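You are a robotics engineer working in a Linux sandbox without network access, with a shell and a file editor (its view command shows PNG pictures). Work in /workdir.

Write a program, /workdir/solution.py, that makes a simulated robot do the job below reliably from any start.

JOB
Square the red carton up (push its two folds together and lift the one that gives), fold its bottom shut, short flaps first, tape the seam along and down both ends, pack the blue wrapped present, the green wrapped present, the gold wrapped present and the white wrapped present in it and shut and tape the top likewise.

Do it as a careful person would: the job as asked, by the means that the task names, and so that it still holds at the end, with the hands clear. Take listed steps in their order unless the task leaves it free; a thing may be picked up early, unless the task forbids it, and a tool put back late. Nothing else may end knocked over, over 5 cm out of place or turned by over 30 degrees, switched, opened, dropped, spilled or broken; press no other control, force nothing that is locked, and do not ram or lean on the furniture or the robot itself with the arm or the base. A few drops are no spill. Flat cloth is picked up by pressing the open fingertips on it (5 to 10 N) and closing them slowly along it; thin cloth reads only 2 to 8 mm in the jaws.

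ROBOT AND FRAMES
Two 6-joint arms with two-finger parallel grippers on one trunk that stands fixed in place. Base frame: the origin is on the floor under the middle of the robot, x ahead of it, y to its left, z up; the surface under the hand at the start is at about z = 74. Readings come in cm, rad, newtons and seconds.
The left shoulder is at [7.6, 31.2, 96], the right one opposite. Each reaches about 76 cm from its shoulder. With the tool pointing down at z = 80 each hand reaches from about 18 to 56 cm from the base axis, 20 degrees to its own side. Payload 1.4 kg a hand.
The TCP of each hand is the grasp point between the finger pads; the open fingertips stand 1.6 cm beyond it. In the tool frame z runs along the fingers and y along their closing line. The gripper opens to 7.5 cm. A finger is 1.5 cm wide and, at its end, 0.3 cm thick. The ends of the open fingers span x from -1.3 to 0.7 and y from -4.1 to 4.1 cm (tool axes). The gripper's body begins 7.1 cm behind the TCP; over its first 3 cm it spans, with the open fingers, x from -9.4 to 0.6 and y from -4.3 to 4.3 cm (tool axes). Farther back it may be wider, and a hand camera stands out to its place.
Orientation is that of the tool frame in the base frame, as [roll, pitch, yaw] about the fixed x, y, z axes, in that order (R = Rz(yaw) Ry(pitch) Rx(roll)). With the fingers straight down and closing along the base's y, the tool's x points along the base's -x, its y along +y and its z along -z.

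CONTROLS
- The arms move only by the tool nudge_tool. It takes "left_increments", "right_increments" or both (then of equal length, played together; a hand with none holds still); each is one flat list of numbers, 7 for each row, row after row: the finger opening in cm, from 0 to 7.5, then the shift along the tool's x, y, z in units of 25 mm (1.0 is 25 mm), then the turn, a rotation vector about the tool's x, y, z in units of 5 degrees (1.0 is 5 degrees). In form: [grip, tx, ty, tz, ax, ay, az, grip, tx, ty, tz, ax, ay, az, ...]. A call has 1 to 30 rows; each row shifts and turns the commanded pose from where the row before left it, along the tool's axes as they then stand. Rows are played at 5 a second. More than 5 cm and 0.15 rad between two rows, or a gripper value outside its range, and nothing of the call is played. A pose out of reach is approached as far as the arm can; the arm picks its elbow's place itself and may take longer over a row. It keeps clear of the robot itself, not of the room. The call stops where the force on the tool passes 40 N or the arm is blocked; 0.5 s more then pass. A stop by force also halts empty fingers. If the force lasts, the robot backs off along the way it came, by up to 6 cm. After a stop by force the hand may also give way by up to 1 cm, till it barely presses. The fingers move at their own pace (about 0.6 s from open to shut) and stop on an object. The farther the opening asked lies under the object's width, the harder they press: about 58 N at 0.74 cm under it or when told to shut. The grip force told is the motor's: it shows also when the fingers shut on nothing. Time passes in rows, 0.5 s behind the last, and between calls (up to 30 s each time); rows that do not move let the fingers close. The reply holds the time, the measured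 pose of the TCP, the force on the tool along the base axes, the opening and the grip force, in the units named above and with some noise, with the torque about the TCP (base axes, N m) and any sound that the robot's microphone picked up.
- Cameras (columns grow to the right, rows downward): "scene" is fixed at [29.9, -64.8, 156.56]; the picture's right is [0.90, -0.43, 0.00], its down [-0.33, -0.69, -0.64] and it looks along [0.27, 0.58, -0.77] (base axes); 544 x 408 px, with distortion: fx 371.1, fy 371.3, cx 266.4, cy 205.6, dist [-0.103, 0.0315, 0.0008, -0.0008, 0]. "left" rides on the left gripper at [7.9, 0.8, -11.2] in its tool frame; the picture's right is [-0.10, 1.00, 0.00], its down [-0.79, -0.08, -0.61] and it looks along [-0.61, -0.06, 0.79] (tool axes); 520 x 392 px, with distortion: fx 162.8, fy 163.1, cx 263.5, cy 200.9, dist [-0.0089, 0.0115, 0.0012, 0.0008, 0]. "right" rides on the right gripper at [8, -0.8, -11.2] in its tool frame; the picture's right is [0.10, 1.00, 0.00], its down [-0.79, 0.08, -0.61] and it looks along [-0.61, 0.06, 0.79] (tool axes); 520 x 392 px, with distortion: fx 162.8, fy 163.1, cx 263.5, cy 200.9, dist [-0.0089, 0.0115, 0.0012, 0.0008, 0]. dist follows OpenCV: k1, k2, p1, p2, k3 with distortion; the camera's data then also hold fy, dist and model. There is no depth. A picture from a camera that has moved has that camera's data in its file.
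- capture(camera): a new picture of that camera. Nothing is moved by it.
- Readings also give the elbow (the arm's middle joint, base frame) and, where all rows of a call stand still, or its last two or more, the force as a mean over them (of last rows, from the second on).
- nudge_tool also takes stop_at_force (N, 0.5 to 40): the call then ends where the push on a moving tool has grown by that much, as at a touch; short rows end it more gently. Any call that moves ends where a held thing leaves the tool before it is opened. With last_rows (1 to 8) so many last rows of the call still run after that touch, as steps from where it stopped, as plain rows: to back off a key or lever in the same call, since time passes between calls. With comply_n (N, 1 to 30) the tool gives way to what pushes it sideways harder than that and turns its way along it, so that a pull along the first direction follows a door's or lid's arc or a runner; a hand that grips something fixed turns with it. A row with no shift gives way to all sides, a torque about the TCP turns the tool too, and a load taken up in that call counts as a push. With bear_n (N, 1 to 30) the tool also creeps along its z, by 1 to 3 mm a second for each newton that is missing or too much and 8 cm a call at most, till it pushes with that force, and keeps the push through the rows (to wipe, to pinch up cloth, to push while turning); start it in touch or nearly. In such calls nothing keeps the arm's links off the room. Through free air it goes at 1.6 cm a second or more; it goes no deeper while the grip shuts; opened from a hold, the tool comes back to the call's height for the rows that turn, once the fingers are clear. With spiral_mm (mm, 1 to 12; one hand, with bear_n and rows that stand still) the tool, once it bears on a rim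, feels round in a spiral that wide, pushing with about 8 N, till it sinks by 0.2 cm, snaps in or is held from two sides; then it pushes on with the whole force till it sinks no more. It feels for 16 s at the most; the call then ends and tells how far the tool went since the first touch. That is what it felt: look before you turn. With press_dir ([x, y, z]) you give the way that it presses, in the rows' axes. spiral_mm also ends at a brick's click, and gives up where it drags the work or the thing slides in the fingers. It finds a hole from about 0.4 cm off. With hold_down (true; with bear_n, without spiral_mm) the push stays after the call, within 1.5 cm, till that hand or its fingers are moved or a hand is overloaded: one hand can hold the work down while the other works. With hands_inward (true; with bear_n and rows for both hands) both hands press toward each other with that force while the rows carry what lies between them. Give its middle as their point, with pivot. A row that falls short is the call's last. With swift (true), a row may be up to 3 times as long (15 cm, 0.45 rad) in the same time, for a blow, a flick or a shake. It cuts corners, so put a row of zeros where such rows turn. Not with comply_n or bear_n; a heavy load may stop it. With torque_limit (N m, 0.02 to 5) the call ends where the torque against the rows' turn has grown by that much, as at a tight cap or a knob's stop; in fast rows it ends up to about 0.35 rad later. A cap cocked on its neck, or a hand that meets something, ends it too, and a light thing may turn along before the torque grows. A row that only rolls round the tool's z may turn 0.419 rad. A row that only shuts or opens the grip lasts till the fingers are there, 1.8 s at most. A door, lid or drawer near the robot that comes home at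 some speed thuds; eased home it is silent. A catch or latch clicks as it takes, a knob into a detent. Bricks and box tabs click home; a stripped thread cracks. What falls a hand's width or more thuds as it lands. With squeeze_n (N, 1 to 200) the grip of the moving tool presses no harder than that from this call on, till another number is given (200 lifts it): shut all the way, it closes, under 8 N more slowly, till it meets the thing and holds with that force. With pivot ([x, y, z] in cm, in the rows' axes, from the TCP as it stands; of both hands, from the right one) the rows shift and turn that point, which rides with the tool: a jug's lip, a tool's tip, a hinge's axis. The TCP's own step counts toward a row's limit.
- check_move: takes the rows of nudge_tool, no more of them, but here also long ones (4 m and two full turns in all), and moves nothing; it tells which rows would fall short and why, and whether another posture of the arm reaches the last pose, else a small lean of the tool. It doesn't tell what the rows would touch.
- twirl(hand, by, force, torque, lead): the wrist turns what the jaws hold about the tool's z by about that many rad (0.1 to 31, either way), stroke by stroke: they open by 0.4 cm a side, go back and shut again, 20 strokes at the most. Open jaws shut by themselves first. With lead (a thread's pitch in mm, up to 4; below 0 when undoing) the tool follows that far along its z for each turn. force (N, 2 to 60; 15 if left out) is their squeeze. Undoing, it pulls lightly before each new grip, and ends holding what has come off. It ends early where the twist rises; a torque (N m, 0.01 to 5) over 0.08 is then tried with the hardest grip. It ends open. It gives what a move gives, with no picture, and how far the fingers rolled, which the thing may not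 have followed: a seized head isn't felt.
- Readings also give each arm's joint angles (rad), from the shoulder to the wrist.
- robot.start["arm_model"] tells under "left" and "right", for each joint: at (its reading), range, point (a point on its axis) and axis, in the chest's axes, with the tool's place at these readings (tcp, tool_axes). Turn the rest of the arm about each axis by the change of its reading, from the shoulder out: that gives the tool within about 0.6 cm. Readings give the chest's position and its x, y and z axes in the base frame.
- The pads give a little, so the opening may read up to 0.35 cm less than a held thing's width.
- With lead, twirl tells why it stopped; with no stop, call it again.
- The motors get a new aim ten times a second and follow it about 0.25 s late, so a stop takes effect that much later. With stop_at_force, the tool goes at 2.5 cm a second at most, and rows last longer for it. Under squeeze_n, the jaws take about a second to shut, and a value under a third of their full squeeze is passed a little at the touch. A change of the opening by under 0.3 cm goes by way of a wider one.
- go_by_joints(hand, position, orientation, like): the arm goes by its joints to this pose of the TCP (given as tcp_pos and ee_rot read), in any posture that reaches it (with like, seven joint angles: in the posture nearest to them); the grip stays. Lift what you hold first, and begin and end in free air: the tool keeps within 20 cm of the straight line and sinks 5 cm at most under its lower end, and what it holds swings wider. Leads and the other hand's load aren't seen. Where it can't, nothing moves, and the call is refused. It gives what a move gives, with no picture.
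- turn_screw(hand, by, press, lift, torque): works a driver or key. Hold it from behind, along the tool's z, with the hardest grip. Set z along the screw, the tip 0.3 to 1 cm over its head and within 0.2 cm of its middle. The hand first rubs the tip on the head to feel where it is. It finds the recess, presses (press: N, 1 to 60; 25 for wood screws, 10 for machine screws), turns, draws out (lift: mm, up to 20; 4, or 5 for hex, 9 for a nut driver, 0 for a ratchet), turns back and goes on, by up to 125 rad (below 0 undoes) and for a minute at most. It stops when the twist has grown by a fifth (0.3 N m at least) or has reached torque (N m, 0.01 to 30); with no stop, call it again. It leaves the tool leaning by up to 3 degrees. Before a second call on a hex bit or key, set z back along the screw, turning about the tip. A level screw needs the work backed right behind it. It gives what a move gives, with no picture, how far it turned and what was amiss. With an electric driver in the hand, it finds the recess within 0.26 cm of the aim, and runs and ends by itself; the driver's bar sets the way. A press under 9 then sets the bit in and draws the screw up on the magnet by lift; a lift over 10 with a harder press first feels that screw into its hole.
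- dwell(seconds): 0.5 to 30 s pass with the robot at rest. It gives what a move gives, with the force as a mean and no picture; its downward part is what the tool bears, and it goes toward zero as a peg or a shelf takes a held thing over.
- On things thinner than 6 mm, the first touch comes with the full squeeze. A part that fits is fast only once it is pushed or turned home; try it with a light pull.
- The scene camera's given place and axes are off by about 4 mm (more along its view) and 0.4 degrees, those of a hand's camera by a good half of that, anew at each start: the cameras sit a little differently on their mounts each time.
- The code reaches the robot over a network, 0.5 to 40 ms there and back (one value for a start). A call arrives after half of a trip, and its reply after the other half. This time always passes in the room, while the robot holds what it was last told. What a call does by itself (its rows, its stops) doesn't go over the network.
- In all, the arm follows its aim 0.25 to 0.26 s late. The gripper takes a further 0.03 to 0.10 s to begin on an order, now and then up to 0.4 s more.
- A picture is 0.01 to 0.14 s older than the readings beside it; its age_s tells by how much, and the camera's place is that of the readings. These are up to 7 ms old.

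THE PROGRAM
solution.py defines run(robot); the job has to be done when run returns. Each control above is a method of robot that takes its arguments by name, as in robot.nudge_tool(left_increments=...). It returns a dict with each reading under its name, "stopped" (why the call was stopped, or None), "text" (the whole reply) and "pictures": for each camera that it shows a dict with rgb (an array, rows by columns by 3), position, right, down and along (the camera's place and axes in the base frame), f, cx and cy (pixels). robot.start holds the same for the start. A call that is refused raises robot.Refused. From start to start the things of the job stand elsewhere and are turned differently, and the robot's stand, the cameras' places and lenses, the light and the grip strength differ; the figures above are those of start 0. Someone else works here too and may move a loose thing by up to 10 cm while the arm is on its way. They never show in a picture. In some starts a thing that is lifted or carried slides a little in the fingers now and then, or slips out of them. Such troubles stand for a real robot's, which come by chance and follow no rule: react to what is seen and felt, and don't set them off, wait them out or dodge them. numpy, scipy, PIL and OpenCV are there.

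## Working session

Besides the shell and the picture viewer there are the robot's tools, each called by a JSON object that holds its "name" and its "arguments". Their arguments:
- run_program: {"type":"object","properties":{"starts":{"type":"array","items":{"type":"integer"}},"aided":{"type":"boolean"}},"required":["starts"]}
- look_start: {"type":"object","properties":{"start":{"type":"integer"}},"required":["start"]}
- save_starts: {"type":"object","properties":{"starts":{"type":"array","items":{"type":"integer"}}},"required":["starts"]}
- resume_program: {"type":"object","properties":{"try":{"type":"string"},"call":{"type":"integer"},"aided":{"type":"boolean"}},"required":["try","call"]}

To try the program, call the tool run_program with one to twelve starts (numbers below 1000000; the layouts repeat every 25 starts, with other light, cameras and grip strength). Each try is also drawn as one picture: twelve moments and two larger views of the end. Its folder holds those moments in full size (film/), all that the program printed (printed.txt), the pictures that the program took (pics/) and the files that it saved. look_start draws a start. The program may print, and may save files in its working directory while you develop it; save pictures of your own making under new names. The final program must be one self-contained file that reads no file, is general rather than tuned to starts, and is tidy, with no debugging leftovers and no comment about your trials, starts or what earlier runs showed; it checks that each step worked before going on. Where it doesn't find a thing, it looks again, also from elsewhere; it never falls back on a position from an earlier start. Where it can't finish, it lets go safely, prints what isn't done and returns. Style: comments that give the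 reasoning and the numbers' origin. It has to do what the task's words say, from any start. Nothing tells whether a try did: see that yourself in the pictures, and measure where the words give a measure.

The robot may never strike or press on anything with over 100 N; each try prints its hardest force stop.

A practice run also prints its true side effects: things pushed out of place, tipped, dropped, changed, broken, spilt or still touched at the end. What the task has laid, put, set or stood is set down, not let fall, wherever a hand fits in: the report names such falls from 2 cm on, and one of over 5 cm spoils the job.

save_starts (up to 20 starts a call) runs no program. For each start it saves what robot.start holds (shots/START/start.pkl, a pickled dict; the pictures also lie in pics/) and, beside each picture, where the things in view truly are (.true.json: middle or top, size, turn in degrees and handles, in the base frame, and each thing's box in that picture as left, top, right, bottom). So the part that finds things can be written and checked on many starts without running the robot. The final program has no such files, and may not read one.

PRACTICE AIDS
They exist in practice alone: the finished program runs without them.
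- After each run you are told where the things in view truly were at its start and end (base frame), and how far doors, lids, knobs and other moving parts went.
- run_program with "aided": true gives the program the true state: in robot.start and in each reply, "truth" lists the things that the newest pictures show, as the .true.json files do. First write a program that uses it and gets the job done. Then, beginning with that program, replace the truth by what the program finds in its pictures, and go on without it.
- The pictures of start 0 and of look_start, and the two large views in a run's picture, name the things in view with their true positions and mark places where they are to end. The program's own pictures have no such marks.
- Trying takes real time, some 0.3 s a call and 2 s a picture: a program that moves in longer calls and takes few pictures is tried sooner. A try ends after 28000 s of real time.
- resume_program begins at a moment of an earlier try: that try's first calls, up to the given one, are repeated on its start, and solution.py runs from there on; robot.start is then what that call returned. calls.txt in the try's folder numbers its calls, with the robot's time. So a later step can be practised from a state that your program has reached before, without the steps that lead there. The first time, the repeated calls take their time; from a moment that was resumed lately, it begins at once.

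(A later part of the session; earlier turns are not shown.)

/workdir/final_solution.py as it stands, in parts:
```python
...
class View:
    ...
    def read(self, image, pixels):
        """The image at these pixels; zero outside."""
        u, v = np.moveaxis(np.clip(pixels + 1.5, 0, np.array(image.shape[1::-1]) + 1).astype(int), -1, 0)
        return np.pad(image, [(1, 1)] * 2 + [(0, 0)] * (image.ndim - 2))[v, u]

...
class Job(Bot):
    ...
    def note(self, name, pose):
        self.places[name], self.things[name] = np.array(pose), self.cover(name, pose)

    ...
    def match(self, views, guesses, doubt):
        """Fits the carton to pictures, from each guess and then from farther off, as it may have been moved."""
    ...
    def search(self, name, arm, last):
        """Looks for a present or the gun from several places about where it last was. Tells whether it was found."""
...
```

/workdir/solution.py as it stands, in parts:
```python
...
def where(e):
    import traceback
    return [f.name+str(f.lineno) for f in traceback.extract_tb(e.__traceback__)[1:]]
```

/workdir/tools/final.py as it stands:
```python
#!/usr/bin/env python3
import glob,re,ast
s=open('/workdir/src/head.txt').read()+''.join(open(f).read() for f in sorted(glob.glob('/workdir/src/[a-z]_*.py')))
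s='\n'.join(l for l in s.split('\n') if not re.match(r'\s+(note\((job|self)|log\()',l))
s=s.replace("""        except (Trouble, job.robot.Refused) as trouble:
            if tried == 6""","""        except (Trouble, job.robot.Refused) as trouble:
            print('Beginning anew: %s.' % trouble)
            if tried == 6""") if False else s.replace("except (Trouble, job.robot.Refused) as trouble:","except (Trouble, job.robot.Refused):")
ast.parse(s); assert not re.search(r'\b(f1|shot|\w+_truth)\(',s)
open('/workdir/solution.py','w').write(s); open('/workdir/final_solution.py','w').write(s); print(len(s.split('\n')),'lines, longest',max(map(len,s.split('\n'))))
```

```bash
cd /workdir; cp src/g_tape.py /tmp/g_tape_sag.py; cp /tmp/src_075/g_tape.py src/; cat src/head.txt src/a_geom.py src/b_arm.py
```

```text
"""Squares up a flat carton, shuts and tapes its bottom, packs four presents in it, and shuts and tapes its top.

Everything is found in the pictures: the carton by fitting a model of its twelve boards to the red outline, which also
tells how far the hands are off their readings, and the other things by their colours. The arms are soft, so forces are
set by leading the command, and are read from how far the joints lag. Each action checks its result, and after a mishap
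the robot lets go, looks again and begins that action anew.
"""
import contextlib
import itertools
from collections import namedtuple

import cv2
import numpy as np
from scipy.linalg import block_diag
from scipy.ndimage import generate_binary_structure, map_coordinates, minimum_filter
from scipy.spatial import cKDTree
from scipy.spatial.transform import Rotation

# Lengths are in cm, forces in N, angles in degrees unless they are joint angles.
X, Y, Z = np.eye(3)
O = np.zeros(3)


class Trouble(Exception):
    """A step did not work."""


# ---------------------------------------------------------------- geometry
# The helpers take arrays of angles too, so that many poses are judged at once.

def col(v):
    return np.asarray(v, float)[..., None]


def norm(v):
    return np.linalg.norm(v, axis=-1)


def unit(v):
    return np.asarray(v, float) / col(norm(v))


def cos(a):
    return np.cos(np.radians(a))


def sin(a):
    return np.sin(np.radians(a))


def az(a):
    """Level unit vector at this azimuth."""
    return X * col(cos(a)) + Y * col(sin(a))


def azimuth(v):
    return np.degrees(np.arctan2(v[..., 1], v[..., 0]))


def wrap(a, period=360):
    return (a + period / 2) % period - period / 2


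def mix(a, b, t):
    return a + (b - a) * np.clip(t, 0, 1)


def rot(axis, angle):
    v = np.asarray(axis) * col(np.radians(angle))
    return Rotation.from_rotvec(v.reshape(-1, 3)).as_matrix().reshape(v.shape + (3,))


def rotvec(R):
    return Rotation.from_matrix(R).as_rotvec(degrees=True)


def frame(z, x):
    """Tool axes with the fingers along z and the flat side turned towards x."""
    z, x = np.broadcast_arrays(unit(z), x)
    x = unit(x - z * col((x * z).sum(-1)))
    return np.stack([x, np.cross(z, x), z], -1)


def aim(heading, dip, roll=0):
    """Tool axes: fingers towards heading and dipping, flat side and camera below."""
    f, c, s = az(heading), col(cos(dip)), col(sin(dip))
    z, x = f * c - Z * s, -f * s - Z * c
    return frame(z, x * col(cos(roll)) + np.cross(z, x) * col(sin(roll)))


def grid(*axes):
    return np.array(list(itertools.product(*axes)), float)


class Box:
    def __init__(self, centre, axes, size):
        self.centre, self.axes, self.half = np.array(centre, float), axes, np.array(size, float) / 2

    def distance(self, points):
        """Negative inside."""
        d = abs((points - self.centre) @ self.axes) - self.half
        return norm(np.maximum(d, 0)) + np.minimum(d.max(-1), 0)

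    def corners(self):
        return self.centre + grid(*[(-1, 1)] * 3) * self.half @ self.axes.T


# ---------------------------------------------------------------- the arms
# Link lengths and joint ranges are those of the robot's arm model.
BASE_X, BASE_Y, BASE_Z, SHOULDER, UPPER, FORE, CRANK, WRIST = 6, 30, 96, 2, 26.4, 24.5, 6, 7.4
TCP = np.array([4.4, 0, 16.63])          # from the wrist's centre, in tool axes
RANGE = np.array([[-2.58, 3.02], [-1.54, 2.06], [.03, 3.05], [-1.536, 1.536], [.035, 3.107], [-2.06, 2.06]])
STIFFNESS = np.array([80, 80, 80, 10, 10, 10]) * 100.0   # N cm/rad, from the give under load
FRICTION = np.array([60, 60, 60, 7, 7, 7.0])             # N cm
TIP = np.array([0, 0, 1.6])
CAMERA = np.array([8, 0, -11.2])
OPEN = 7.5
# The robot's own plate, mast and arm bases, with the 1 cm that its controller keeps from them.
STAND = [Box(centre, np.eye(3), size) for centre, size in (
    ([4, 0, 83], [26, 92, 8]), ([-5, 0, 125], [7, 7, 80]), ([6, 30, 93], [10, 10, 14]), ([6, -30, 93], [10, 10, 14]))]

# Where the tool's working point shall be, the tool's axes, the opening, and the force to exert there.
Aim = namedtuple('Aim', 'x R grip force', defaults=(None, None, None, O))


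def inverse(side, p, R, zero=0):
    """Joint angles for a TCP pose, counted from zero, and how far (rad) they are from their limits."""
    x, z = R[..., 0], R[..., 2]
    w = p - R @ TCP - [BASE_X, side * BASE_Y, BASE_Z]
    psi = azimuth(w)
    out, left = az(psi), az(psi + 90)
    yaw = np.arcsin(np.clip((z * left).sum(-1), -1, 1))
    dip = np.arctan2(-z[..., 2], (z * out).sum(-1))
    under = -col(np.sin(dip)) * out - col(np.cos(dip)) * Z
    roll = np.arctan2((np.cross(under, x) * z).sum(-1), (under * x).sum(-1))
    a, h = (w * out).sum(-1) - SHOULDER - WRIST * np.cos(dip), w[..., 2] + WRIST * np.sin(dip)
    span, fore = np.hypot(a, h), np.hypot(FORE, CRANK)
    bend = np.arccos(np.clip((span ** 2 - UPPER ** 2 - fore ** 2) / (2 * UPPER * fore), -1, 1))
    lean = np.arctan2(a, h) - np.arctan2(fore * np.sin(bend), UPPER + fore * np.cos(bend))
    elbow = bend + np.arctan2(CRANK, FORE)
    q = np.stack([-side * np.radians(psi), lean, elbow, dip - lean - elbow + np.pi / 2,
                  np.pi / 2 + side * yaw, -side * roll], -1) - zero
    margin = np.minimum(q - RANGE[:, 0], RANGE[:, 1] - q).min(-1)
    return q, np.minimum(margin, (UPPER + fore - span) / 10)


def forward(side, q):
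    """TCP, tool axes, and a point on each joint's axis with that axis."""
    q = np.degrees(np.moveaxis(q, -1, 0))
    out, left = az(-side * q[0]), az(90 - side * q[0])

    def leaning(a):
        return out * col(sin(a)) + Z * col(cos(a))

    base = 0 * out + [BASE_X, side * BASE_Y, BASE_Z]
    shoulder = base + SHOULDER * out
    elbow = shoulder + UPPER * leaning(q[1])
    pitch = elbow + FORE * leaning(q[1] + q[2]) + CRANK * leaning(q[1] + q[2] - 90)
    ahead, over = leaning(q[1:4].sum(0)), leaning(q[1:4].sum(0) - 90)
    wrist = pitch + WRIST * ahead
    z = ahead * col(sin(q[4])) - side * left * col(cos(q[4]))
    R = frame(z, -over * col(cos(q[5])) + side * np.cross(z, over) * col(sin(q[5])))
    return (wrist + R @ TCP, R, np.stack([base, shoulder, elbow, pitch, wrist, wrist], -2),
            np.stack([0 * z - side * Z, left, left, left, side * over, -side * z], -2))


def hand_balls(gap):
    """The gripper as balls (x, y, z, radius) in tool axes."""
    h = gap / 2
    finger = [(.1, h + .15, 1.1, .55), (-.3, h + .4, -.6, 1), (-.6, h + 1, -3.6, 1.3), (-4.2, h + 1, -2.9, 1.3),
              (-8, h + 1.1, -5.5, 1.4), (-1, 2.7, -8.4, 1.8), (-7.8, 2.7, -8.4, 1.8)]
    body = [(-4.4, 0, -10, 3.6), (-4.4, 0, -13.5, 3.6), (-4.4, 0, -17, 4), (3.5, 0, -12, 1.2), (8.6, 0, -11.8, 2)]
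    return np.array([(x, s * y, z, r) for x, y, z, r in finger for s in (1, -1)] + body)


class Arm:
    def __init__(self, bot, name, side):
        self.bot, self.name, self.side = bot, name, side
        self.at = TIP                     # the working point, in tool axes
        self.carry()
        self.taken = None                 # the name of what it holds, and the hand's pose as it took that
        self.grip = min(OPEN, self.gap())
        self.zero, self.offset = np.zeros(6), O      # how far the joints and the arm's base are off their readings
        self.rest()

    def gap(self):
        return self.bot.state[self.name + '_finger_gap']

    def reading(self):
        state = self.bot.state
        return (np.array(state[self.name + '_tcp_pos'], float),
                Rotation.from_euler('xyz', state[self.name + '_ee_rot']).as_matrix())

    def bearing(self, p):
        return azimuth(p - [BASE_X, self.side * BASE_Y, 0])

    def angles(self, p, R):
        """What the joints read at a true pose, and their margin."""
        return inverse(self.side, p - self.offset, R, self.zero)

    def true(self, q):
        p, R = forward(self.side, q + self.zero)[:2]
        return p + self.offset, R

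    def pose(self):
        return self.true(inverse(self.side, *self.reading())[0])

    def correct(self, zero, offset):
        """Takes on the errors that pictures have shown. The hand stays where it is."""
        q = self.angles(self.p, self.R)[0]
        self.zero, self.offset = zero, offset
        self.p, self.R = self.true(q)

    def rest(self, loaded=True):
        """Takes the command anew from the measured pose. In free air it leads that by what the load bends the joints."""
        q = inverse(self.side, *self.reading())[0]
        self.command, self.force = forward(self.side, q + loaded * self.weight_torque(q) / STIFFNESS)[:2], O
        self.p, self.R = self.pose()
        self.lost = False                 # set by a stop, which leaves the command in doubt

    def point(self):
        p, R = self.pose()
        return p + R @ self.at

    def aimed(self):
        return self.p + self.R @ self.at

    def joints(self):
        return inverse(self.side, self.p, self.R)[0]

    def levers(self, q, at):
        p, R, points, axes = forward(self.side, q)
        return np.cross(axes, (p + R @ at)[..., None, :] - points)

    def weight_torque(self, q):
        return self.levers(q, self.load[1]) @ Z * self.load[0]

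    def pushing(self):
        """The force that the working point exerts, from how far the soft joints lag (good to 1 N)."""
        q = inverse(self.side, *self.reading())[0]
        torque = (inverse(self.side, *self.command)[0] - q) * STIFFNESS - self.weight_torque(q)
        return np.linalg.lstsq(self.levers(q, self.at) / col(FRICTION), torque / FRICTION, rcond=None)[0]

    def balls(self, q, gap):
        """Centres and radii of balls that cover the arm, the hand and what it holds."""
        p, R, points, axes = forward(self.side, q)
        hand = np.vstack([hand_balls(gap), self.held])
        shoulder, elbow, pitch, wrist = (points[..., i, :] for i in (1, 2, 3, 4))
        over = self.side * axes[..., 4, :]
        crank = 4.5 * unit(np.cross(pitch - elbow, axes[..., 2, :]))
        links = [(wrist + 5.8 * over, 4), (pitch, 4.6), (elbow, 5.5), (mix(shoulder, elbow, .6), 4.5)]
        links += [(mix(elbow + crank, pitch, t), 4) for t in (.1, .33, .55, .78)]
        centres = np.concatenate([p[..., None, :] + hand[:, :3] @ np.swapaxes(R, -1, -2),
                                  np.stack([c for c, _ in links], -2)], -2)
        return centres, np.r_[hand[:, 3], [r for _, r in links]]

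    def row(self, p, R, grip, force):
        """One row. The joints are springs, so the command leads the aim by what force and load bend them."""
        q, margin = self.angles(p, R)
        x = p + R @ self.at
        for _ in range(20):
            if q[3] > RANGE[3, 1]:        # high up the wrist cannot point as steeply, so the hand leans
                R = rot(az(self.bearing(p) + 90), -1.5) @ R
                p = x - R @ self.at
                q, margin = self.angles(p, R)
        if margin < -.15:
            raise Trouble('the %s hand cannot reach %s' % (self.name, p.round()))
        lead = (self.levers(q, self.at) @ force + self.weight_torque(q)) / STIFFNESS
        p1, R1 = forward(self.side, np.clip(q + lead, RANGE[:, 0] + .01, RANGE[:, 1] - .01))[:2]
        p0, R0 = self.command
        shift, turn = R0.T @ (p1 - p0), rotvec(R0.T @ R1)
        allowed = 1 / max(1, norm(shift) / 4.9, norm(turn) / 8.5)
        shift, turn = shift * allowed, turn * allowed
        self.command = p0 + R0 @ shift, R0 @ rot(turn, 1)
        self.p, self.R, self.grip, self.force = p, R, grip, force
        return [float(v) for v in (grip, *shift / 2.5, *turn / 5)]

    def move(self, x=None, R=None, grip=None, force=O, step=3., **options):
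        return self.bot.move({self: [Aim(x, R, grip, force)]}, step, **options)

    def carry(self, balls=(), load=(0, O)):
        """Notes what the hand holds, in tool axes: balls that cover it, and its weight with the place of that."""
        self.held, self.load = np.reshape(balls, (-1, 4)), load

    def shift(self, by, **options):
        return self.move(self.aimed() + by, **options)


class Bot:
    """Both arms, and the things that they have to keep clear of."""

    def __init__(self, robot):
        self.robot, self.state = robot, robot.start
        self.left, self.right = Arm(self, 'left', 1), Arm(self, 'right', -1)
        self.table = 74.
        self.things, self.heard = {}, ''
        self.random = np.random.default_rng(0)
        self.variety = 0                  # how much chance counts in a choice, so that what has failed is not just repeated

    def other(self, arm):
        return self.right if arm is self.left else self.left

    def play(self, steps, **options):
        """Plays (TCP, axes, opening, force) steps. Tells whether they ran to their end."""
        for k in range(0, len(next(iter(steps.values()))), 30):
            rows = {arm.name + '_increments': [v for step in own[k:k + 30] for v in arm.row(*step)]
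                    for arm, own in steps.items()}
            self.state = self.robot.nudge_tool(**rows, **options)
            self.heard += ''.join(line for line in self.state['text'].splitlines() if line.startswith('heard'))
            stopped = self.state['stopped'] or 'out of reach' in self.state['text']
            if stopped:
                for arm in steps:
                    arm.rest(loaded=not self.state['stopped'])
                self.left.lost = self.right.lost = True
            for arm in steps:
                if arm.taken and arm.gap() < 1:
                    raise Trouble('the %s has slipped from the hand' % called(arm.taken[0]))
            if stopped:
                return False
        return True

    def wait(self, seconds):
        self.state = {**self.state, **self.robot.dwell(seconds=seconds)}

    def move(self, aims, step=3., **options):
        """Straight lines through the aims, with the hands in time; step is the way per row."""
        steps = {arm: [(arm.p, arm.R, arm.grip, arm.force)] for arm in aims}
        for leg in zip(*aims.values()):
            ends, count = [], 1
            for arm, goal in zip(aims, leg):
                p0, R0, grip0, force0 = steps[arm][-1]
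                x0 = p0 + R0 @ arm.at
                x, R, grip, force = (old if new is None else new
                                     for old, new in zip((x0, R0, grip0, force0), Aim(*goal)))
                turn = rotvec(R0.T @ R)
                count = max(count, norm(x - x0) / step, norm(x - R @ arm.at - p0) / step,
                            norm(turn) / min(7, 3.5 * step), norm(force - force0) / (2.5 * step))
                ends.append((arm, x0, x, R0, turn, grip, force0, force))
            for t in np.linspace(0, 1, int(np.ceil(count)) + 1)[1:]:
                for arm, x0, x, R0, turn, grip, force0, force in ends:
                    R = R0 @ rot(turn, t)
                    steps[arm].append((mix(x0, x, t) - R @ arm.at, R, grip, mix(force0, force, t)))
        return self.play({arm: own[1:] for arm, own in steps.items()}, **options)

    def boxes(self, ignore=()):
        return [box for name, boxes in self.things.items() if name not in ignore for box in boxes]

    def clearance(self, arm, q, gap, ignore=()):
        """The least distance of the arm from the table, the things and the other arm."""
        centres, radii = arm.balls(q, gap)
        free = centres[..., 2] - self.table
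        for box in self.boxes(ignore) + STAND:
            free = np.minimum(free, box.distance(centres))
        if 'arm' not in ignore:
            other = self.other(arm)
            for centre, radius in zip(*other.balls(other.joints(), other.grip)):
                free = np.minimum(free, norm(centres - centre) - radius - .7)     # the controller's own margin
        return (free - radii).min(-1)

    def apart(self, left_poses, right_poses, gap):
        """The least distance between the arms as they go through these poses together."""
        (a, ra), (b, rb) = (arm.balls(np.array([inverse(arm.side, x - R @ arm.at, R)[0] for x, R in poses]), gap)
                            for arm, poses in ((self.left, left_poses), (self.right, right_poses)))
        return (norm(a[:, :, None] - b[:, None]) - col(ra) - rb).min()

    def route(self, arm, goal, gap, least):
        """Joint angles of a free way, straight or else by one or two other postures, and the room that it keeps."""
        start = arm.joints()
        ends = self.clearance(arm, np.array([start, goal]), gap)
        t = np.linspace(0, 1, 17)[:, None]

        def slack(a, b, room):
            # Close to its ends the way may be as tight as they are.
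            q = a[..., None, :] + (b - a)[..., None, :] * t
            wanted = np.minimum(ends[0] - .3 + 2 * room * norm(q - start), ends[1] - .3 + 2 * room * norm(q - goal))
            return (self.clearance(arm, q, gap) - np.minimum(room, wanted)).min(-1)

        if slack(start, goal, 3) >= 0:
            return [start, goal], 3
        # First tried are the hand drawn back or lifted from either end, then postures at random.
        p, R = forward(arm.side, np.array([start, goal]))[:2]
        off = grid((0, 5, 10), (0, 5, 10, 16), (0, 8))[:, None]
        p = p + off[..., 1:2] * Z - off[..., :1] * R[..., 2] + off[..., 2:] * arm.side * Y
        drawn = inverse(arm.side, p, np.broadcast_to(R, p.shape + (3,)))[0].reshape(-1, 6)
        # 3 cm cover the lag of an arm at full speed.
        for count, spread, room in ((0, 0, 3), (300, .25, 3), (0, 0, 1.3), (400, .3, 1.3), (600, .6, 1.3), (600, .4, .5)):
            if room < least:
                break
            via = np.vstack([drawn, mix(start, goal, self.random.random((count, 1))) + self.random.normal(0, spread, (count, 6))])
            via = via[((via > RANGE[:, 0] + [0, 0, .7, .1, .1, .1]) & (via < RANGE[:, 1] - [0, 0, .3, .1, .1, .1])).all(1)]
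            via = via[(norm(inverse(arm.side, *forward(arm.side, via)[:2])[0] - via) < .01) & (self.clearance(arm, via, gap) > room)]
            first, last = via[slack(start, via, room) >= 0], via[slack(via, goal, room) >= 0]
            pairs = [(a, b) for a in first for b in last]
            pairs.sort(key=lambda ab: norm(ab[0] - start) + 1.2 * norm(ab[1] - ab[0]) + norm(goal - ab[1]))
            for a, b in pairs[:60]:
                if slack(a, b, room) >= 0:
                    return [start, a, b, goal], room
        raise Trouble('no free way for the %s hand' % arm.name)

    def travel(self, arm, x, R, grip=None, least=0):
        """Takes the working point to x through free air, keeping at least this room on the way."""
        grip = arm.grip if grip is None else grip
        goal = inverse(arm.side, x - R @ arm.at, R)[0]
        if arm.angles(x - R @ arm.at, R)[1] < -.08:
            raise Trouble('the %s hand cannot reach %s' % (arm.name, np.round(x)))
        for _ in range(2):
            if arm.lost:
                arm.rest()
            way, room = self.route(arm, goal, max(grip, arm.gap()), least)
            steps = []
            for a, b in zip(way, way[1:]):
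                p, R = forward(arm.side, mix(a, b, col(np.linspace(0, 1, 11))))[:2]
                count = 10 * max(norm(np.diff(p, axis=0)).max() / (.8 + room), abs(b - a)[3:].sum() / 1.6,
                                 norm(rotvec(R[1:] @ np.swapaxes(R[:-1], 1, 2))).max() / 7.3)
                steps += [(*forward(arm.side, mix(a, b, t))[:2], grip, O)
                          for t in np.linspace(0, 1, int(count) + 2)[1:]]
            if self.play({arm: steps}):
                return
        raise Trouble('the %s hand was stopped on its way' % arm.name)

    def rate(self, arm, poses, gap, ignore=(), room=2.):
        """Rates many ways at once: 1 where all poses keep 0.25 rad from the joints' limits and this room, 0 at none."""
        score = 1.
        for x, R, _, force in (Aim(*pose) for pose in poses):
            p, R = np.broadcast_arrays(col(x - R @ arm.at), R)
            score = np.minimum(score, arm.angles(p[..., 0], R)[1] / .25)
            alive = score > -.5
            q = inverse(arm.side, p[alive, :, 0], R[alive])[0]
            # An arm counts as blocked once a joint gives way by 10.5 degrees.
            give = np.degrees(abs(arm.levers(q, arm.at) @ force) / STIFFNESS).max(-1)
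            score[alive] = np.minimum(score[alive], np.minimum(self.clearance(arm, q, gap, ignore) / room, (10.5 - give) / 2))
        return score

    def choose(self, arm, options, poses, gap, ignore=(), cost=0, room=2.):
        """The best of the options. poses(*option) lists points and axes; it is first called with all at once."""
        score = self.rate(arm, poses(*options.T), gap, ignore, room)
        best = np.argmax(score - cost + self.variety * self.random.random(len(score)))
        if score[best] < -.3:
            raise Trouble('no room or reach for the %s hand' % arm.name)
        return options[best]
```

```bash
cd /workdir; cat src/d_job.py src/i_run.py
```

```text
# ---------------------------------------------------------------- what is known of the table

class Errors:
    """How far the cameras, and with them the hands, are off their readings: a Kalman filter over all looks.

    For each arm: the joints' zeros, their play, the camera's shift on its mount and the shift of the arm's base.
    For the fixed camera: its shift and turn, and what a single picture errs. Play and the like are new at each look.
    """
    HAND = np.r_[1, 1, 1, 2.5, 2.5, 2.5, .2, .2, .2, .5, .5, .5, [.25] * 3, [.3] * 3]
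    DOUBT = np.r_[HAND, HAND, [.4] * 6, [.15] * 6]
    FIRST = dict(left=0, right=18, scene=36)

    def __init__(self):
        self.mean, self.covariance = np.zeros(len(self.DOUBT)), np.diag(self.DOUBT ** 2)

    def begin(self, view):
        """Sets a new picture's error as far as it is known."""
        first, own = self.FIRST[view.arm.name if view.arm else 'scene'], [np.eye(6)] * 2
        if view.arm:
            p, R, points, axes = forward(view.arm.side, inverse(view.arm.side, *view.arm.reading())[0])
            own = [np.vstack([np.radians(np.cross(axes, p - points)).T, axes.T])] * 2 + [np.eye(6, 3) @ R, np.eye(6, 3)]
        view.depends = np.zeros((6, len(self.mean)))
        view.depends[:, first:first + sum(part.shape[1] for part in own)] = np.hstack(own)
        new = np.arange(6, 12) + first
        self.mean[new] = self.covariance[new] = self.covariance[:, new] = 0
        self.covariance[new, new] = self.DOUBT[new] ** 2
        view.error = view.depends @ self.mean

    def of(self, views):
        depends = np.vstack([view.depends for view in views])
        return depends @ self.mean, depends @ self.covariance @ depends.T

    def learn(self, views, errors, arms):
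        """Takes on what a fit has found."""
        mean, covariance = self.of(views)
        gain = self.covariance @ np.vstack([view.depends for view in views]).T @ np.linalg.inv(covariance)
        self.mean = self.mean + gain @ (errors[0] - mean)
        self.covariance = self.covariance - gain @ (covariance - errors[1]) @ gain.T
        for view in views:
            view.error = view.depends @ self.mean
        for arm in arms:
            own = self.mean[self.FIRST[arm.name]:]
            arm.correct(np.radians(own[:6] + own[6:12]), own[15:18])


class Job(Bot):
    """The robot and what its pictures have shown of the things."""

    def __init__(self, robot):
        super().__init__(robot)
        self.carton, self.errors = None, Errors()
        self.guesses = []                 # how else the carton may stand, since it was last seen
        self.places = {}                  # x, y and yaw of the presents, the gun and the leaflet
        self.sizes = {}                   # length, width and height of the presents as they lie
        self.tumbled = set()              # those that have fallen or been pushed, and may lie any way up
        self.gun_up = 1                   # see gun_marks
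        self.dropped = None               # what has slipped from a hand and is not yet found, and where it did
        self.front = self.side = None     # x of the table's front edge and y of its left one
        self.work = None                  # x, y and yaw of the carton while it is folded, taped and packed
        self.wanted = None                # where the carton was last put, and has to stay
        self.begun = set()                # the presents that were lifted for packing
        self.strip = False                # whether a whole strip of tape was laid and is not yet looked at
        self.home = None                  # where the gun belongs

    def spot(self, pose, height=0):
        return X * col(pose[0]) + Y * col(pose[1]) + Z * (self.table + height)

    def expect(self, carton):
        self.carton, self.things['carton'] = carton, [carton.bounds()]

    def cover(self, name, pose):
        """The boxes that cover a thing at this pose."""
        foot, axes = self.spot(pose), rot(Z, pose[2])
        if name == 'leaflet':
            lean, face = np.degrees(np.arctan2(LEAFLET[0] / 2, LEAFLET[2])), LEAFLET * [.5, 0, 1]
            return [Box(foot + axes @ (face / 2 + 3 * X), axes @ rot(Y, lean), [6 * cos(lean), LEAFLET[1], norm(face) + 2])]
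        if name == 'gun':
            up = GUN_HALF * Z
            parts = [(X + up, 0, 2 * HANDLE), (ROLL + up, 0, [10, 10, 5.8]), (ROLL + up, 45, [10, 10, 5.8]),
                     (mix(ROLL, ROLLER, .7) + up, azimuth(ROLLER - ROLL), [10, 3, 5.8])]
            return [Box(foot + axes @ (middle * [1, self.gun_up, 1]), axes @ rot(Z, yaw * self.gun_up), size) for middle, yaw, size in parts]
        return [Box(foot + self.sizes[name][2] / 2 * Z, axes, self.sizes[name])]

    def note(self, name, pose):
        self.places[name], self.things[name] = np.array(pose), self.cover(name, pose)

    def supposing(self, rating, **things):
        """A rating as it would be with other boxes for these things."""
        now, self.things = self.things, {**self.things, **things}
        score = rating()
        self.things = now
        return score

    def view(self, arm=None):
        """A picture from a hand's camera, or else the fixed one, without the parts that the robot hides."""
        name = arm.name if arm else 'scene'
        reply = self.robot.capture(camera=name)
        self.state = {**self.state, **reply}
        view = View(reply['pictures'][name], arm.reading()[0] if arm else None)
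        if arm:
            p, R = arm.reading()
            half = arm.gap() / 2
            for s in (1, -1):
                finger = [(x, s * (half + y), z) for z, xs, ys in ((1.6, (-1.3, .7), (0, .35)), (-7.1, (-9.4, .7), (0, 2.9)))
                          for x in xs for y in ys]
                view.hide(p + finger @ R.T, 3)
            view.hide(p + grid((-9.4, .8), (-4.8, 4.8), (-7, -10.3)) @ R.T, 3)
            view.hide(p + np.vstack([grid((-4.4, -.3), (-4, 4), (-9, -15.5))]) @ R.T, 3)
            view.cover(p + arm.held[:, :3] @ R.T, arm.held[:, 3] + 1.2)
            view.arm = arm
        self.errors.begin(view)
        for other in (self.left, self.right):
            centres, radii = other.balls(inverse(other.side, *other.pose())[0], other.gap())
            if other is not arm:
                view.cover(centres, radii + 1.5)
        return view

    def hide_things(self, view, ignore=()):
        for name in self.places:
            if name != 'leaflet' and name not in ignore:
                for box in self.things.get(name, ()):
                    view.hide(box.corners(), 4)

    def match(self, views, guesses, doubt):
        """Fits the carton to pictures, from each guess and then from farther off, as it may have been moved."""
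        # From close by, a board's brown cut edge parts the red by up to 12 pixels.
        borders = [view.border(view.carton_mask(6 if view.arm else 0)) for view in views]
        best = (-1,)
        for stray in (0, 0, 3, 3, 6, 6, 6, 9, 9, 9, 9, 9):
            for guess in guesses:
                start = guess.numbers + stray * np.r_[self.random.normal(0, [.7, .7, 2]), np.zeros(9)]
                numbers, share, errors = fit(lambda n: carton_solid(n, guess.stance, self.table), start, doubt,
                                             views, borders, self.errors.of(views), reach=14 if best[0] < 0 else 30)
                numbers[3] = wrap(numbers[3] - 70, 180) + 70        # walls at -40 degrees make the same tube as at 140
                if share > best[0]:
                    best, likeliest = (share, Carton(numbers, guess.stance, self.table), errors), guess
                if share > .72:
                    return best
            if best[0] > .6:
                guesses = [likeliest]
            doubt = np.maximum(doubt, np.r_[5, 5, 15, np.zeros(9)])
        return best

    def look(self, *arms, shift=2., rack=3., flaps=0., least=.5):
        """Finds the carton anew, and with it how far these hands are from their readings. Returns the views."""
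        views = [self.view(arm) for arm in (None, *arms)]
        for view in views:
            self.hide_things(view)
        ajar = (self.carton.upper > 0) & (self.carton.upper < 90)
        doubt = np.r_[shift, shift, 3 * shift, rack, np.maximum(8 * ajar, flaps), np.zeros(4)]
        share, carton, errors = self.match(views, [self.carton, *self.guesses], doubt)
        if share < least:
            raise Trouble('the carton is not as expected')
        self.expect(carton)
        self.guesses = []
        self.errors.learn(views, errors, (self.left, self.right))
        return views

    def in_way(self, arm, goal):
        """Whether the other arm is where this one would be at a goal."""
        other = self.other(arm)
        poses = {arm: [goal[:2]], other: [(other.aimed(), other.R)]}
        return self.apart(poses[self.left], poses[self.right], OPEN) < 3

    def overlook(self, *arms):
        """Takes these hands, or both, out of the way, to where their cameras see the whole table."""
        places = {self.right: ([32, -38, 106], aim(8, 64)), self.left: ([32, 14, 106], aim(-18, 64))}
        goals = {arm: (np.array(places[arm][0], float), places[arm][1], 0) for arm in arms or sorted(places, key=lambda arm: -arm.p[2])}
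        for arm in sorted(goals, key=lambda arm: self.in_way(arm, goals[arm])):
            self.travel(arm, *goals[arm])

    def park(self, arm):
        """Takes a hand to its own side, so that the other has the whole table."""
        self.travel(arm, np.array([27., arm.side * 42, 104]), aim(20 * arm.side, 64), 0)

    def take_up(self, goals):
        """Takes both hands to their goals (point, axes, opening). If the second is in the first one's way, it makes room."""
        first, second = goals
        try:
            if self.in_way(first, goals[first]):
                raise Trouble('the hands are too close')
            self.travel(first, *goals[first], least=3)
        except Trouble:
            self.park(second)
            self.travel(first, *goals[first])
        self.travel(second, *goals[second])

    def hover(self, arm, x):
        """Takes the fingertips to x, pointing down as steeply as the arm can, for a look at what lies below."""
        dips = grid(range(66, 25, -5))
        heading = .7 * arm.bearing(x)
        dip = self.choose(arm, dips, lambda dip: [(x, aim(heading, dip))], 0, cost=-dips[:, 0] / 40)[0]
        self.travel(arm, x, aim(heading, dip), 0)

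    def grasp(self, arm, name, width, **options):
        arm.move(grip=0, **options)
        note(self, 'took', name, 'gap %.2f' % arm.gap(), f1(self.places[name]), gun_truth(self) if name == 'gun' else present_truth(self, name))
        if abs(arm.gap() - width) > .6:
            raise Trouble('the hand missed the %s' % called(name))
        arm.taken = name, arm.aimed(), arm.R
        del self.things[name]

    def release(self, arm, gap):
        """Opens the hand once what it holds bears on the ground."""
        arm.carry()
        arm.move(force=-1.5 * Z, step=.3)
        arm.taken = None
        arm.move(grip=gap, squeeze_n=200)

    def set_down(self, arm, pose, x, R):
        """Sets what the hand holds on the table at this pose; x and R are the hand's for it."""
        name = arm.taken[0]
        self.travel(arm, x + 5 * Z, R)
        self.move({arm: [(x + 1.5 * Z, R), (x + .4 * Z, R)]}, 1)
        self.release(arm, min(OPEN, arm.gap() + 4))
        self.note(name, pose)
        arm.shift(6.5 * Z, step=1.5)

    def displaced(self):
        """Whether the carton is farther from where it was put than the arms' reach allows for."""
        off = O if self.wanted is None else self.carton.numbers[:3] - self.wanted
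        return norm(off[:2]) > 4.5 or abs(wrap(off[2], 180)) > 15

    def until_still(self, name='carton'):
        """Repeats an approach that ends with a look, till the thing lies where the hand was aimed. Someone may move it."""
        for _ in range(4):
            before = self.carton.numbers[:3] if name == 'carton' else self.places[name]
            yield
            if name == 'carton' and self.displaced():
                raise Trouble('the carton is not where it was put')
            change = (self.carton.numbers[:3] if name == 'carton' else self.places[name]) - before
            if norm(change[:2]) < 2.5 and abs(wrap(change[2], 180)) < 10:
                return
        raise Trouble('the %s does not lie still' % called(name))

    def find(self, name, views, near=None):
        """Looks for a present or the gun, all over the table or near a place. Tells whether it was found."""
        gun = name == 'gun'
        yaws = np.arange(-180, 180, 9) if gun else np.arange(0, 180, 20)
        if near is None:
            poses = grid(np.arange(self.front + 2, 76, 1 + gun), np.arange(-80, -10, 2) if gun else np.arange(-30, 42), yaws)
        else:
            poses = grid(np.arange(-13, 14) + near[0], np.arange(-13, 14) + near[1], yaws[abs(wrap(yaws - near[2])) < 60] if gun else yaws)
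        # Gold on blue looks much like blue on gold, but two presents cannot share a place.
        for other in set(PRESENTS) & set(self.things) - {name}:
            poses = poses[norm(poses[:, :2] - self.places[other][:2]) > 4]
        for view in views:
            for box in self.things['carton'] + self.things['leaflet']:
                view.hide(box.corners())
        found = []
        for view, stance in itertools.product(views, ((1, -1) if gun else LYING)[:None if name in self.tumbled else 1]):
            pose, score = locate([view], gun_marks(stance) if gun else present_marks(name, stance), poses, self.table)
            log('   find', name, f1(pose), '%.2f' % score)
            # Of the pictures that show it, one from close by tells its place best.
            if score > (.6 if gun else .4):
                found.append((score - norm(view.place - self.spot(pose)) / 60, pose, stance))
        if not found:
            return False
        _, pose, stance = max(found, key=lambda one: one[0])
        if gun:
            self.gun_up = stance
        else:
            self.sizes[name] = abs(stance @ PRESENTS[name][0])
        self.note(name, pose)
        return True

    def search(self, name, arm, last):
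        """Looks for a present or the gun from several places about where it last was. Tells whether it was found."""
        for x, y in ((last[0] - 8, last[1]), (34, last[1] + 12), (34, last[1] - 12), (48, last[1] / 2)):
            with contextlib.suppress(Trouble):
                self.hover(arm, np.array([np.clip(x, 30, 50), y, self.table + 28]))
            if self.find(name, [self.view(arm), self.view()]):
                return True
        return False

    def spy(self, name, arm):
        """Finds a present or the gun anew, from where the hand is, or else from other places."""
        if not self.find(name, [self.view(arm)], self.places[name]) and not self.search(name, arm, self.places[name]):
            raise Trouble('the %s is not to be found' % called(name))


def flat_carton(job, views):
    """Finds the flat carton. Its slits, 16 cm from one fold and 22 from the other, tell which way round it lies."""
    guesses = []
    for view in views[1:]:
        red = view.on_level(np.argwhere(view.carton_mask())[:, ::-1], job.table + 1)
        if len(red) > 500:
            middle, (a, b), yaw = cv2.minAreaRect(red[:, :2].astype(np.float32))
            guesses.append(Carton([*middle, wrap(yaw + 90 * (b > a) + 90, 180) - 90, 2] + [0] * 8, ON_LONG_WALL, job.table))
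    doubt = np.r_[5, 5, 20, np.zeros(9)]
    share, carton, errors = job.match(views, guesses, doubt) if guesses else (0, None, None)
    if share < .6:
        raise Trouble('the flat carton is not to be seen')

    def slit(along):
        spots = grid(along + np.arange(-1.4, 1.5, .2), np.r_[-12:-5.5:.5, 6:12.5:.5], [0]) @ rot(Z, carton.yaw).T
        depth = 0
        for view, error in zip(views, errors[0].reshape(-1, 6)):
            pixels = view.project(job.spot(carton.numbers, 1.2) + spots, error)
            light = view.read(view.light * view.open, pixels).reshape(15, -1)
            depth += ((1 - light.min(0) / (np.median(light, 0) + 1)) * light.all(0)).sum()
        return depth

    if slit(LONG - SHORT) > slit(SHORT - LONG):
        _, carton, errors = job.match(views, [carton.changed(carton.numbers[:3] + [0, 0, 180])], doubt)
    job.expect(carton)
    job.errors.learn(views, errors, (job.left, job.right))


def survey(job):
    """Finds the carton, the presents, the gun, the leaflet and the table's edges."""
    left, right = job.left, job.right
    job.things = {'unseen': [Box([50, -20, job.table], np.eye(3), [60, 140, 24])]}
    job.overlook()
    views = [job.view(arm) for arm in (None, left, right)]
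    flat_carton(job, views)
    job.note('leaflet', locate(views, leaflet_marks(), grid(range(50, 96), range(-54, 10, 3), range(-36, 37, 3)), job.table)[0])
    for view in views:
        view.hide(job.carton.bounds().corners(), 3)
    x, y = job.carton.centre[:2]
    job.front = x - 6 - table_edge(views[1:], grid([x - 6], np.arange(-30, 36) + y, [job.table]), -X)
    # Closer looks, and from other places as long as something is missing.
    missing, seen = ['gun', *PRESENTS], {left: [views[1]], right: [views[2]]}
    for x, aside in ((41, 0), (50, 12), (30, 10), (48, -6), (40, 20), (30, -8)):
        for arm, y, names in ((right, -50 - aside / 2, ['gun']), (left, 4 + aside, list(PRESENTS))):
            if set(names) & set(missing):
                job.hover(arm, np.array([x, y, job.table + 26]))
                seen[arm].append(job.look(arm, shift=.2, rack=0)[1])
                missing = [name for name in missing if name not in names or not job.find(name, seen[arm])]
    if missing:
        raise Trouble('not found: ' + ', '.join(missing))
    del job.things['unseen']
    for view in seen[left]:
        job.hide_things(view)
    side = max(job.places[name][1] for name in PRESENTS)
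    job.side = side = side + table_edge(seen[left], grid(np.arange(4, 48) + job.front, [side], [job.table]), Y)
    # Some 10 cm beside the table stands a sideboard, 8 cm higher and with tall things on it; to the right is a wall.
    job.things['room'] = [Box([job.front + 50, side + 29, job.table], np.eye(3), [60, 40, 18]),
                          Box([75, side + 37, job.table], np.eye(3), [50, 40, 64]),
                          Box([50, side - 125, job.table], np.eye(3), [140, 40, 200])]
    # Here both arms reach all round the carton, and the gun gets behind it, with room to spare.
    job.work, job.home = np.array([max(41.5, job.front + 10), np.clip(side - 32, -16, -13), -35]), job.places['gun']


# ---------------------------------------------------------------- the job

def stand_up(job):
    turn_over(job, X, STANDING, np.r_[job.work[:2] + [-1.5, 2], -98])


def face_work(job):
    swivel(job, job.work)


def face_work_upright(job):
    """The carton is now 8 cm lower, and hands that work level with its rim need more room before the robot's plate."""
    spare = job.things['leaflet'][0].distance(job.spot(job.work, 6)) - 20
    swivel(job, job.work + np.clip(min(44 - job.work[0], spare), 0, 3) * X)


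def face_packing(job, by=0, *senses):
    swivel(job, packing_pose(job) + [0, 0, by], *senses)


def tip(job, stance):
    """The first quarter of the turn onto the taped bottom, or only the way to where the arms can make it."""
    turn_over(job, Y, stance, np.r_[job.work[:2] + [-.5, 2], -10])


def set_upright(job):
    turn_over(job, Y, rot(Y, 180), np.r_[job.work[:2] + [0, 1], -5], 2)
    job.expect(job.carton.changed(upper=[0] * 4, lower=[90] * 4, stance=STANDING))


# What each step is called, and its actions with their arguments. Every action can be begun anew after a mishap.
SHUTTING = [(fold_short_flaps,), (fold_left_flap,), (fold_long_flaps,)]
STEPS = (
    ('finding the things', [(survey,)]),
    ('squaring the carton up', [(clear_table,), (square,), (stand_up,), (face_work,)]),
    ('folding the bottom shut', SHUTTING),
    ('taping the bottom', [(tape,)]),
    ('turning the carton over', [(tip, STANDING), (tip, ON_SHORT_WALL), (set_upright,)]),
    ('packing the blue present', [(face_packing,), (pack, 'blue')]),
    ('packing the green present', [(pack, 'green')]),
    ('packing the gold present', [(face_packing, 90, 1), (face_packing, 0, 1), (pack, 'gold')]),
    ('packing the white present', [(pack, 'white')]),
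    ('folding the top shut', [(face_work_upright,), *SHUTTING]),
    ('taping the top', [(tape,)]),
    ('putting the tape gun back', [(return_gun,), (Job.overlook,)]))


def draw_out(job, arm):
    """Draws a hand 9 cm upwards, back along its fingers or in between, whichever is freest."""
    outs = unit(mix(Z, -arm.R[:, 2], col(np.linspace(0, 1, 5))))

    def room(by):
        p, R = arm.p + by * outs, np.tile(arm.R, (len(outs), 1, 1))
        return np.minimum(job.clearance(arm, inverse(arm.side, p, R)[0], arm.grip), 2) + 10 * np.minimum(arm.angles(p, R)[1], 0)

    best = job.supposing(lambda: np.argmax(room(3) + room(6) + room(9)), carton=job.carton.boards() if job.carton else [])
    with contextlib.suppress(Trouble):
        arm.shift(9 * outs[best], step=1.5)


def let_go(job):
    """Takes the force off both hands, draws them out, and puts back what they hold."""
    job.things.pop('lane', None)
    hands = job.left, job.right
    for arm in hands:
        arm.at = TIP
        if arm.taken and arm.gap() < 1:
            job.dropped, arm.taken = (arm.taken[0], arm.point()), None
            arm.carry()
    job.move({arm: [Aim(arm.point(), arm.pose()[1], arm.grip if arm.taken else np.clip(arm.gap() + 1.5, 2.5, OPEN))] for arm in hands},
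             1, squeeze_n=200)
    for arm in hands:
        for _ in range(3):
            draw_out(job, arm)
            if not job.carton or job.carton.bounds().distance(arm.aimed()) > 0:
                break
    if job.carton:
        job.expect(job.carton)
    for arm in hands:
        if arm.taken:
            name, x, R = arm.taken
            job.set_down(arm, job.places[name], x, R)
    job.overlook()


def put_back(job):
    """Brings a carton that was pushed away to where it stood: by a flap while one stands up, else between both hands."""
    wanted, carton = job.wanted, job.carton
    goal = np.r_[wanted[:2], carton.yaw + wrap(wanted[2] - carton.yaw, 180)]
    try:
        if np.allclose(carton.stance, STANDING) and max(carton.upper[[LEFT, RIGHT]]) < 10:
            swivel(job, goal, 1 if goal[2] > carton.yaw else -1)
        else:
            turn_over(job, Y, carton.stance, goal, 2 * (carton.centre[2] < job.table + SHORT))
    finally:
        job.wanted = wanted


def attempt(job, action, *arguments):
    """Does an action. After a mishap the robot lets go, looks at the carton anew and begins that action again."""
    for tried in range(7):
        job.variety = .08 * max(tried - 1, 0)
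        try:
            if tried:
                let_go(job)
                if job.work is not None:
                    job.look(job.left, job.right, shift=4, rack=10, flaps=20 * ((action,) in SHUTTING))
            if job.dropped:
                track_down(job)
            if job.gun_up < 0:
                flip_gun(job)
            if job.displaced():
                put_back(job)
            return action(job, *arguments)
        except (Trouble, job.robot.Refused) as trouble:
            note(job, 'RETRY', trouble, where(trouble))
            if tried == 6:
                raise


def run(robot):
    job = Job(robot)
    for k, (name, actions) in enumerate(STEPS):
        try:
            for action in actions:
                attempt(job, *action)
        except (Trouble, robot.Refused) as trouble:
            print('Stopped while %s: %s. Not done: %s.' % (name, trouble, ', '.join(name for name, _ in STEPS[k:])))
            with contextlib.suppress(Trouble, robot.Refused):
                let_go(job)
            return
    print('The carton is packed and taped.')
```

```bash
cd /workdir; python3 - <<'E'
import re
s=open('src/i_run.py').read()
a="""            note(job, 'RETRY', trouble, where(trouble))
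            if tried == 6:
                raise
"""
b="""            note(job, 'RETRY', trouble, where(trouble))
            if tried == 6:
                raise
            print('Beginning an action anew, because %s.' % trouble)
"""
assert a in s
open('src/i_run.py','w').write(s.replace(a,b))
open('tools/final.py','w').write('''#!/usr/bin/env python3
import glob,re,ast
s=open('/workdir/src/head.txt').read()+''.join(open(f).read() for f in sorted(glob.glob('/workdir/src/[a-z]_*.py')))
s='\\n'.join(l for l in s.split('\\n') if not re.match(r'\\s+(note\\((job|self)|log\\()',l))
ast.parse(s); assert not re.search(r'\\b(f1|shot|\\w+_truth)\\(',s)
open('/workdir/solution.py','w').write(s); open('/workdir/final_solution.py','w').write(s); print(len(s.split('\\n')),'lines, longest',max(map(len,s.split('\\n'))))
''')
E
python3 tools/final.py; grep -n -i -E "trial|\bstart [0-9]|\bruns?\b|debug|truth|aided|open\(|earlier|practice" solution.py; python3 -m pyflakes solution.py 2>&1 | head; grep -n "print(" solution.py
```

```text
2515 lines, longest 168
601:    # A border that runs across the outline counts as 40 pixels away.
708:    # The ribbon crosses on the two broad faces and runs over the middle of the others. It is thin, so it counts double.
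1930:            raise Trouble('the roller does not run along the top')
1972:            raise Trouble('the tape does not run ' + where)
2052:def earlier(job, name):
2101:    return job.supposing(rating, carton=standing_at(job, packing_pose(job)), **{other: [] for other in earlier(job, name)})
2133:            3 * max(movable(job, other), -.3) + max(packable(job, other), -.3) / 2)) for other in earlier(job, name)))
2260:def lay_open(job, name):
2290:                lay_open(job, name)
2503:def run(robot):
python3.13: No module named pyflakes
2500:            print('Beginning an action anew, because %s.' % trouble)
2510:            print('Stopped while %s: %s. Not done: %s.' % (name, trouble, ', '.join(name for name, _ in STEPS[k:])))
2514:    print('The carton is packed and taped.')
```

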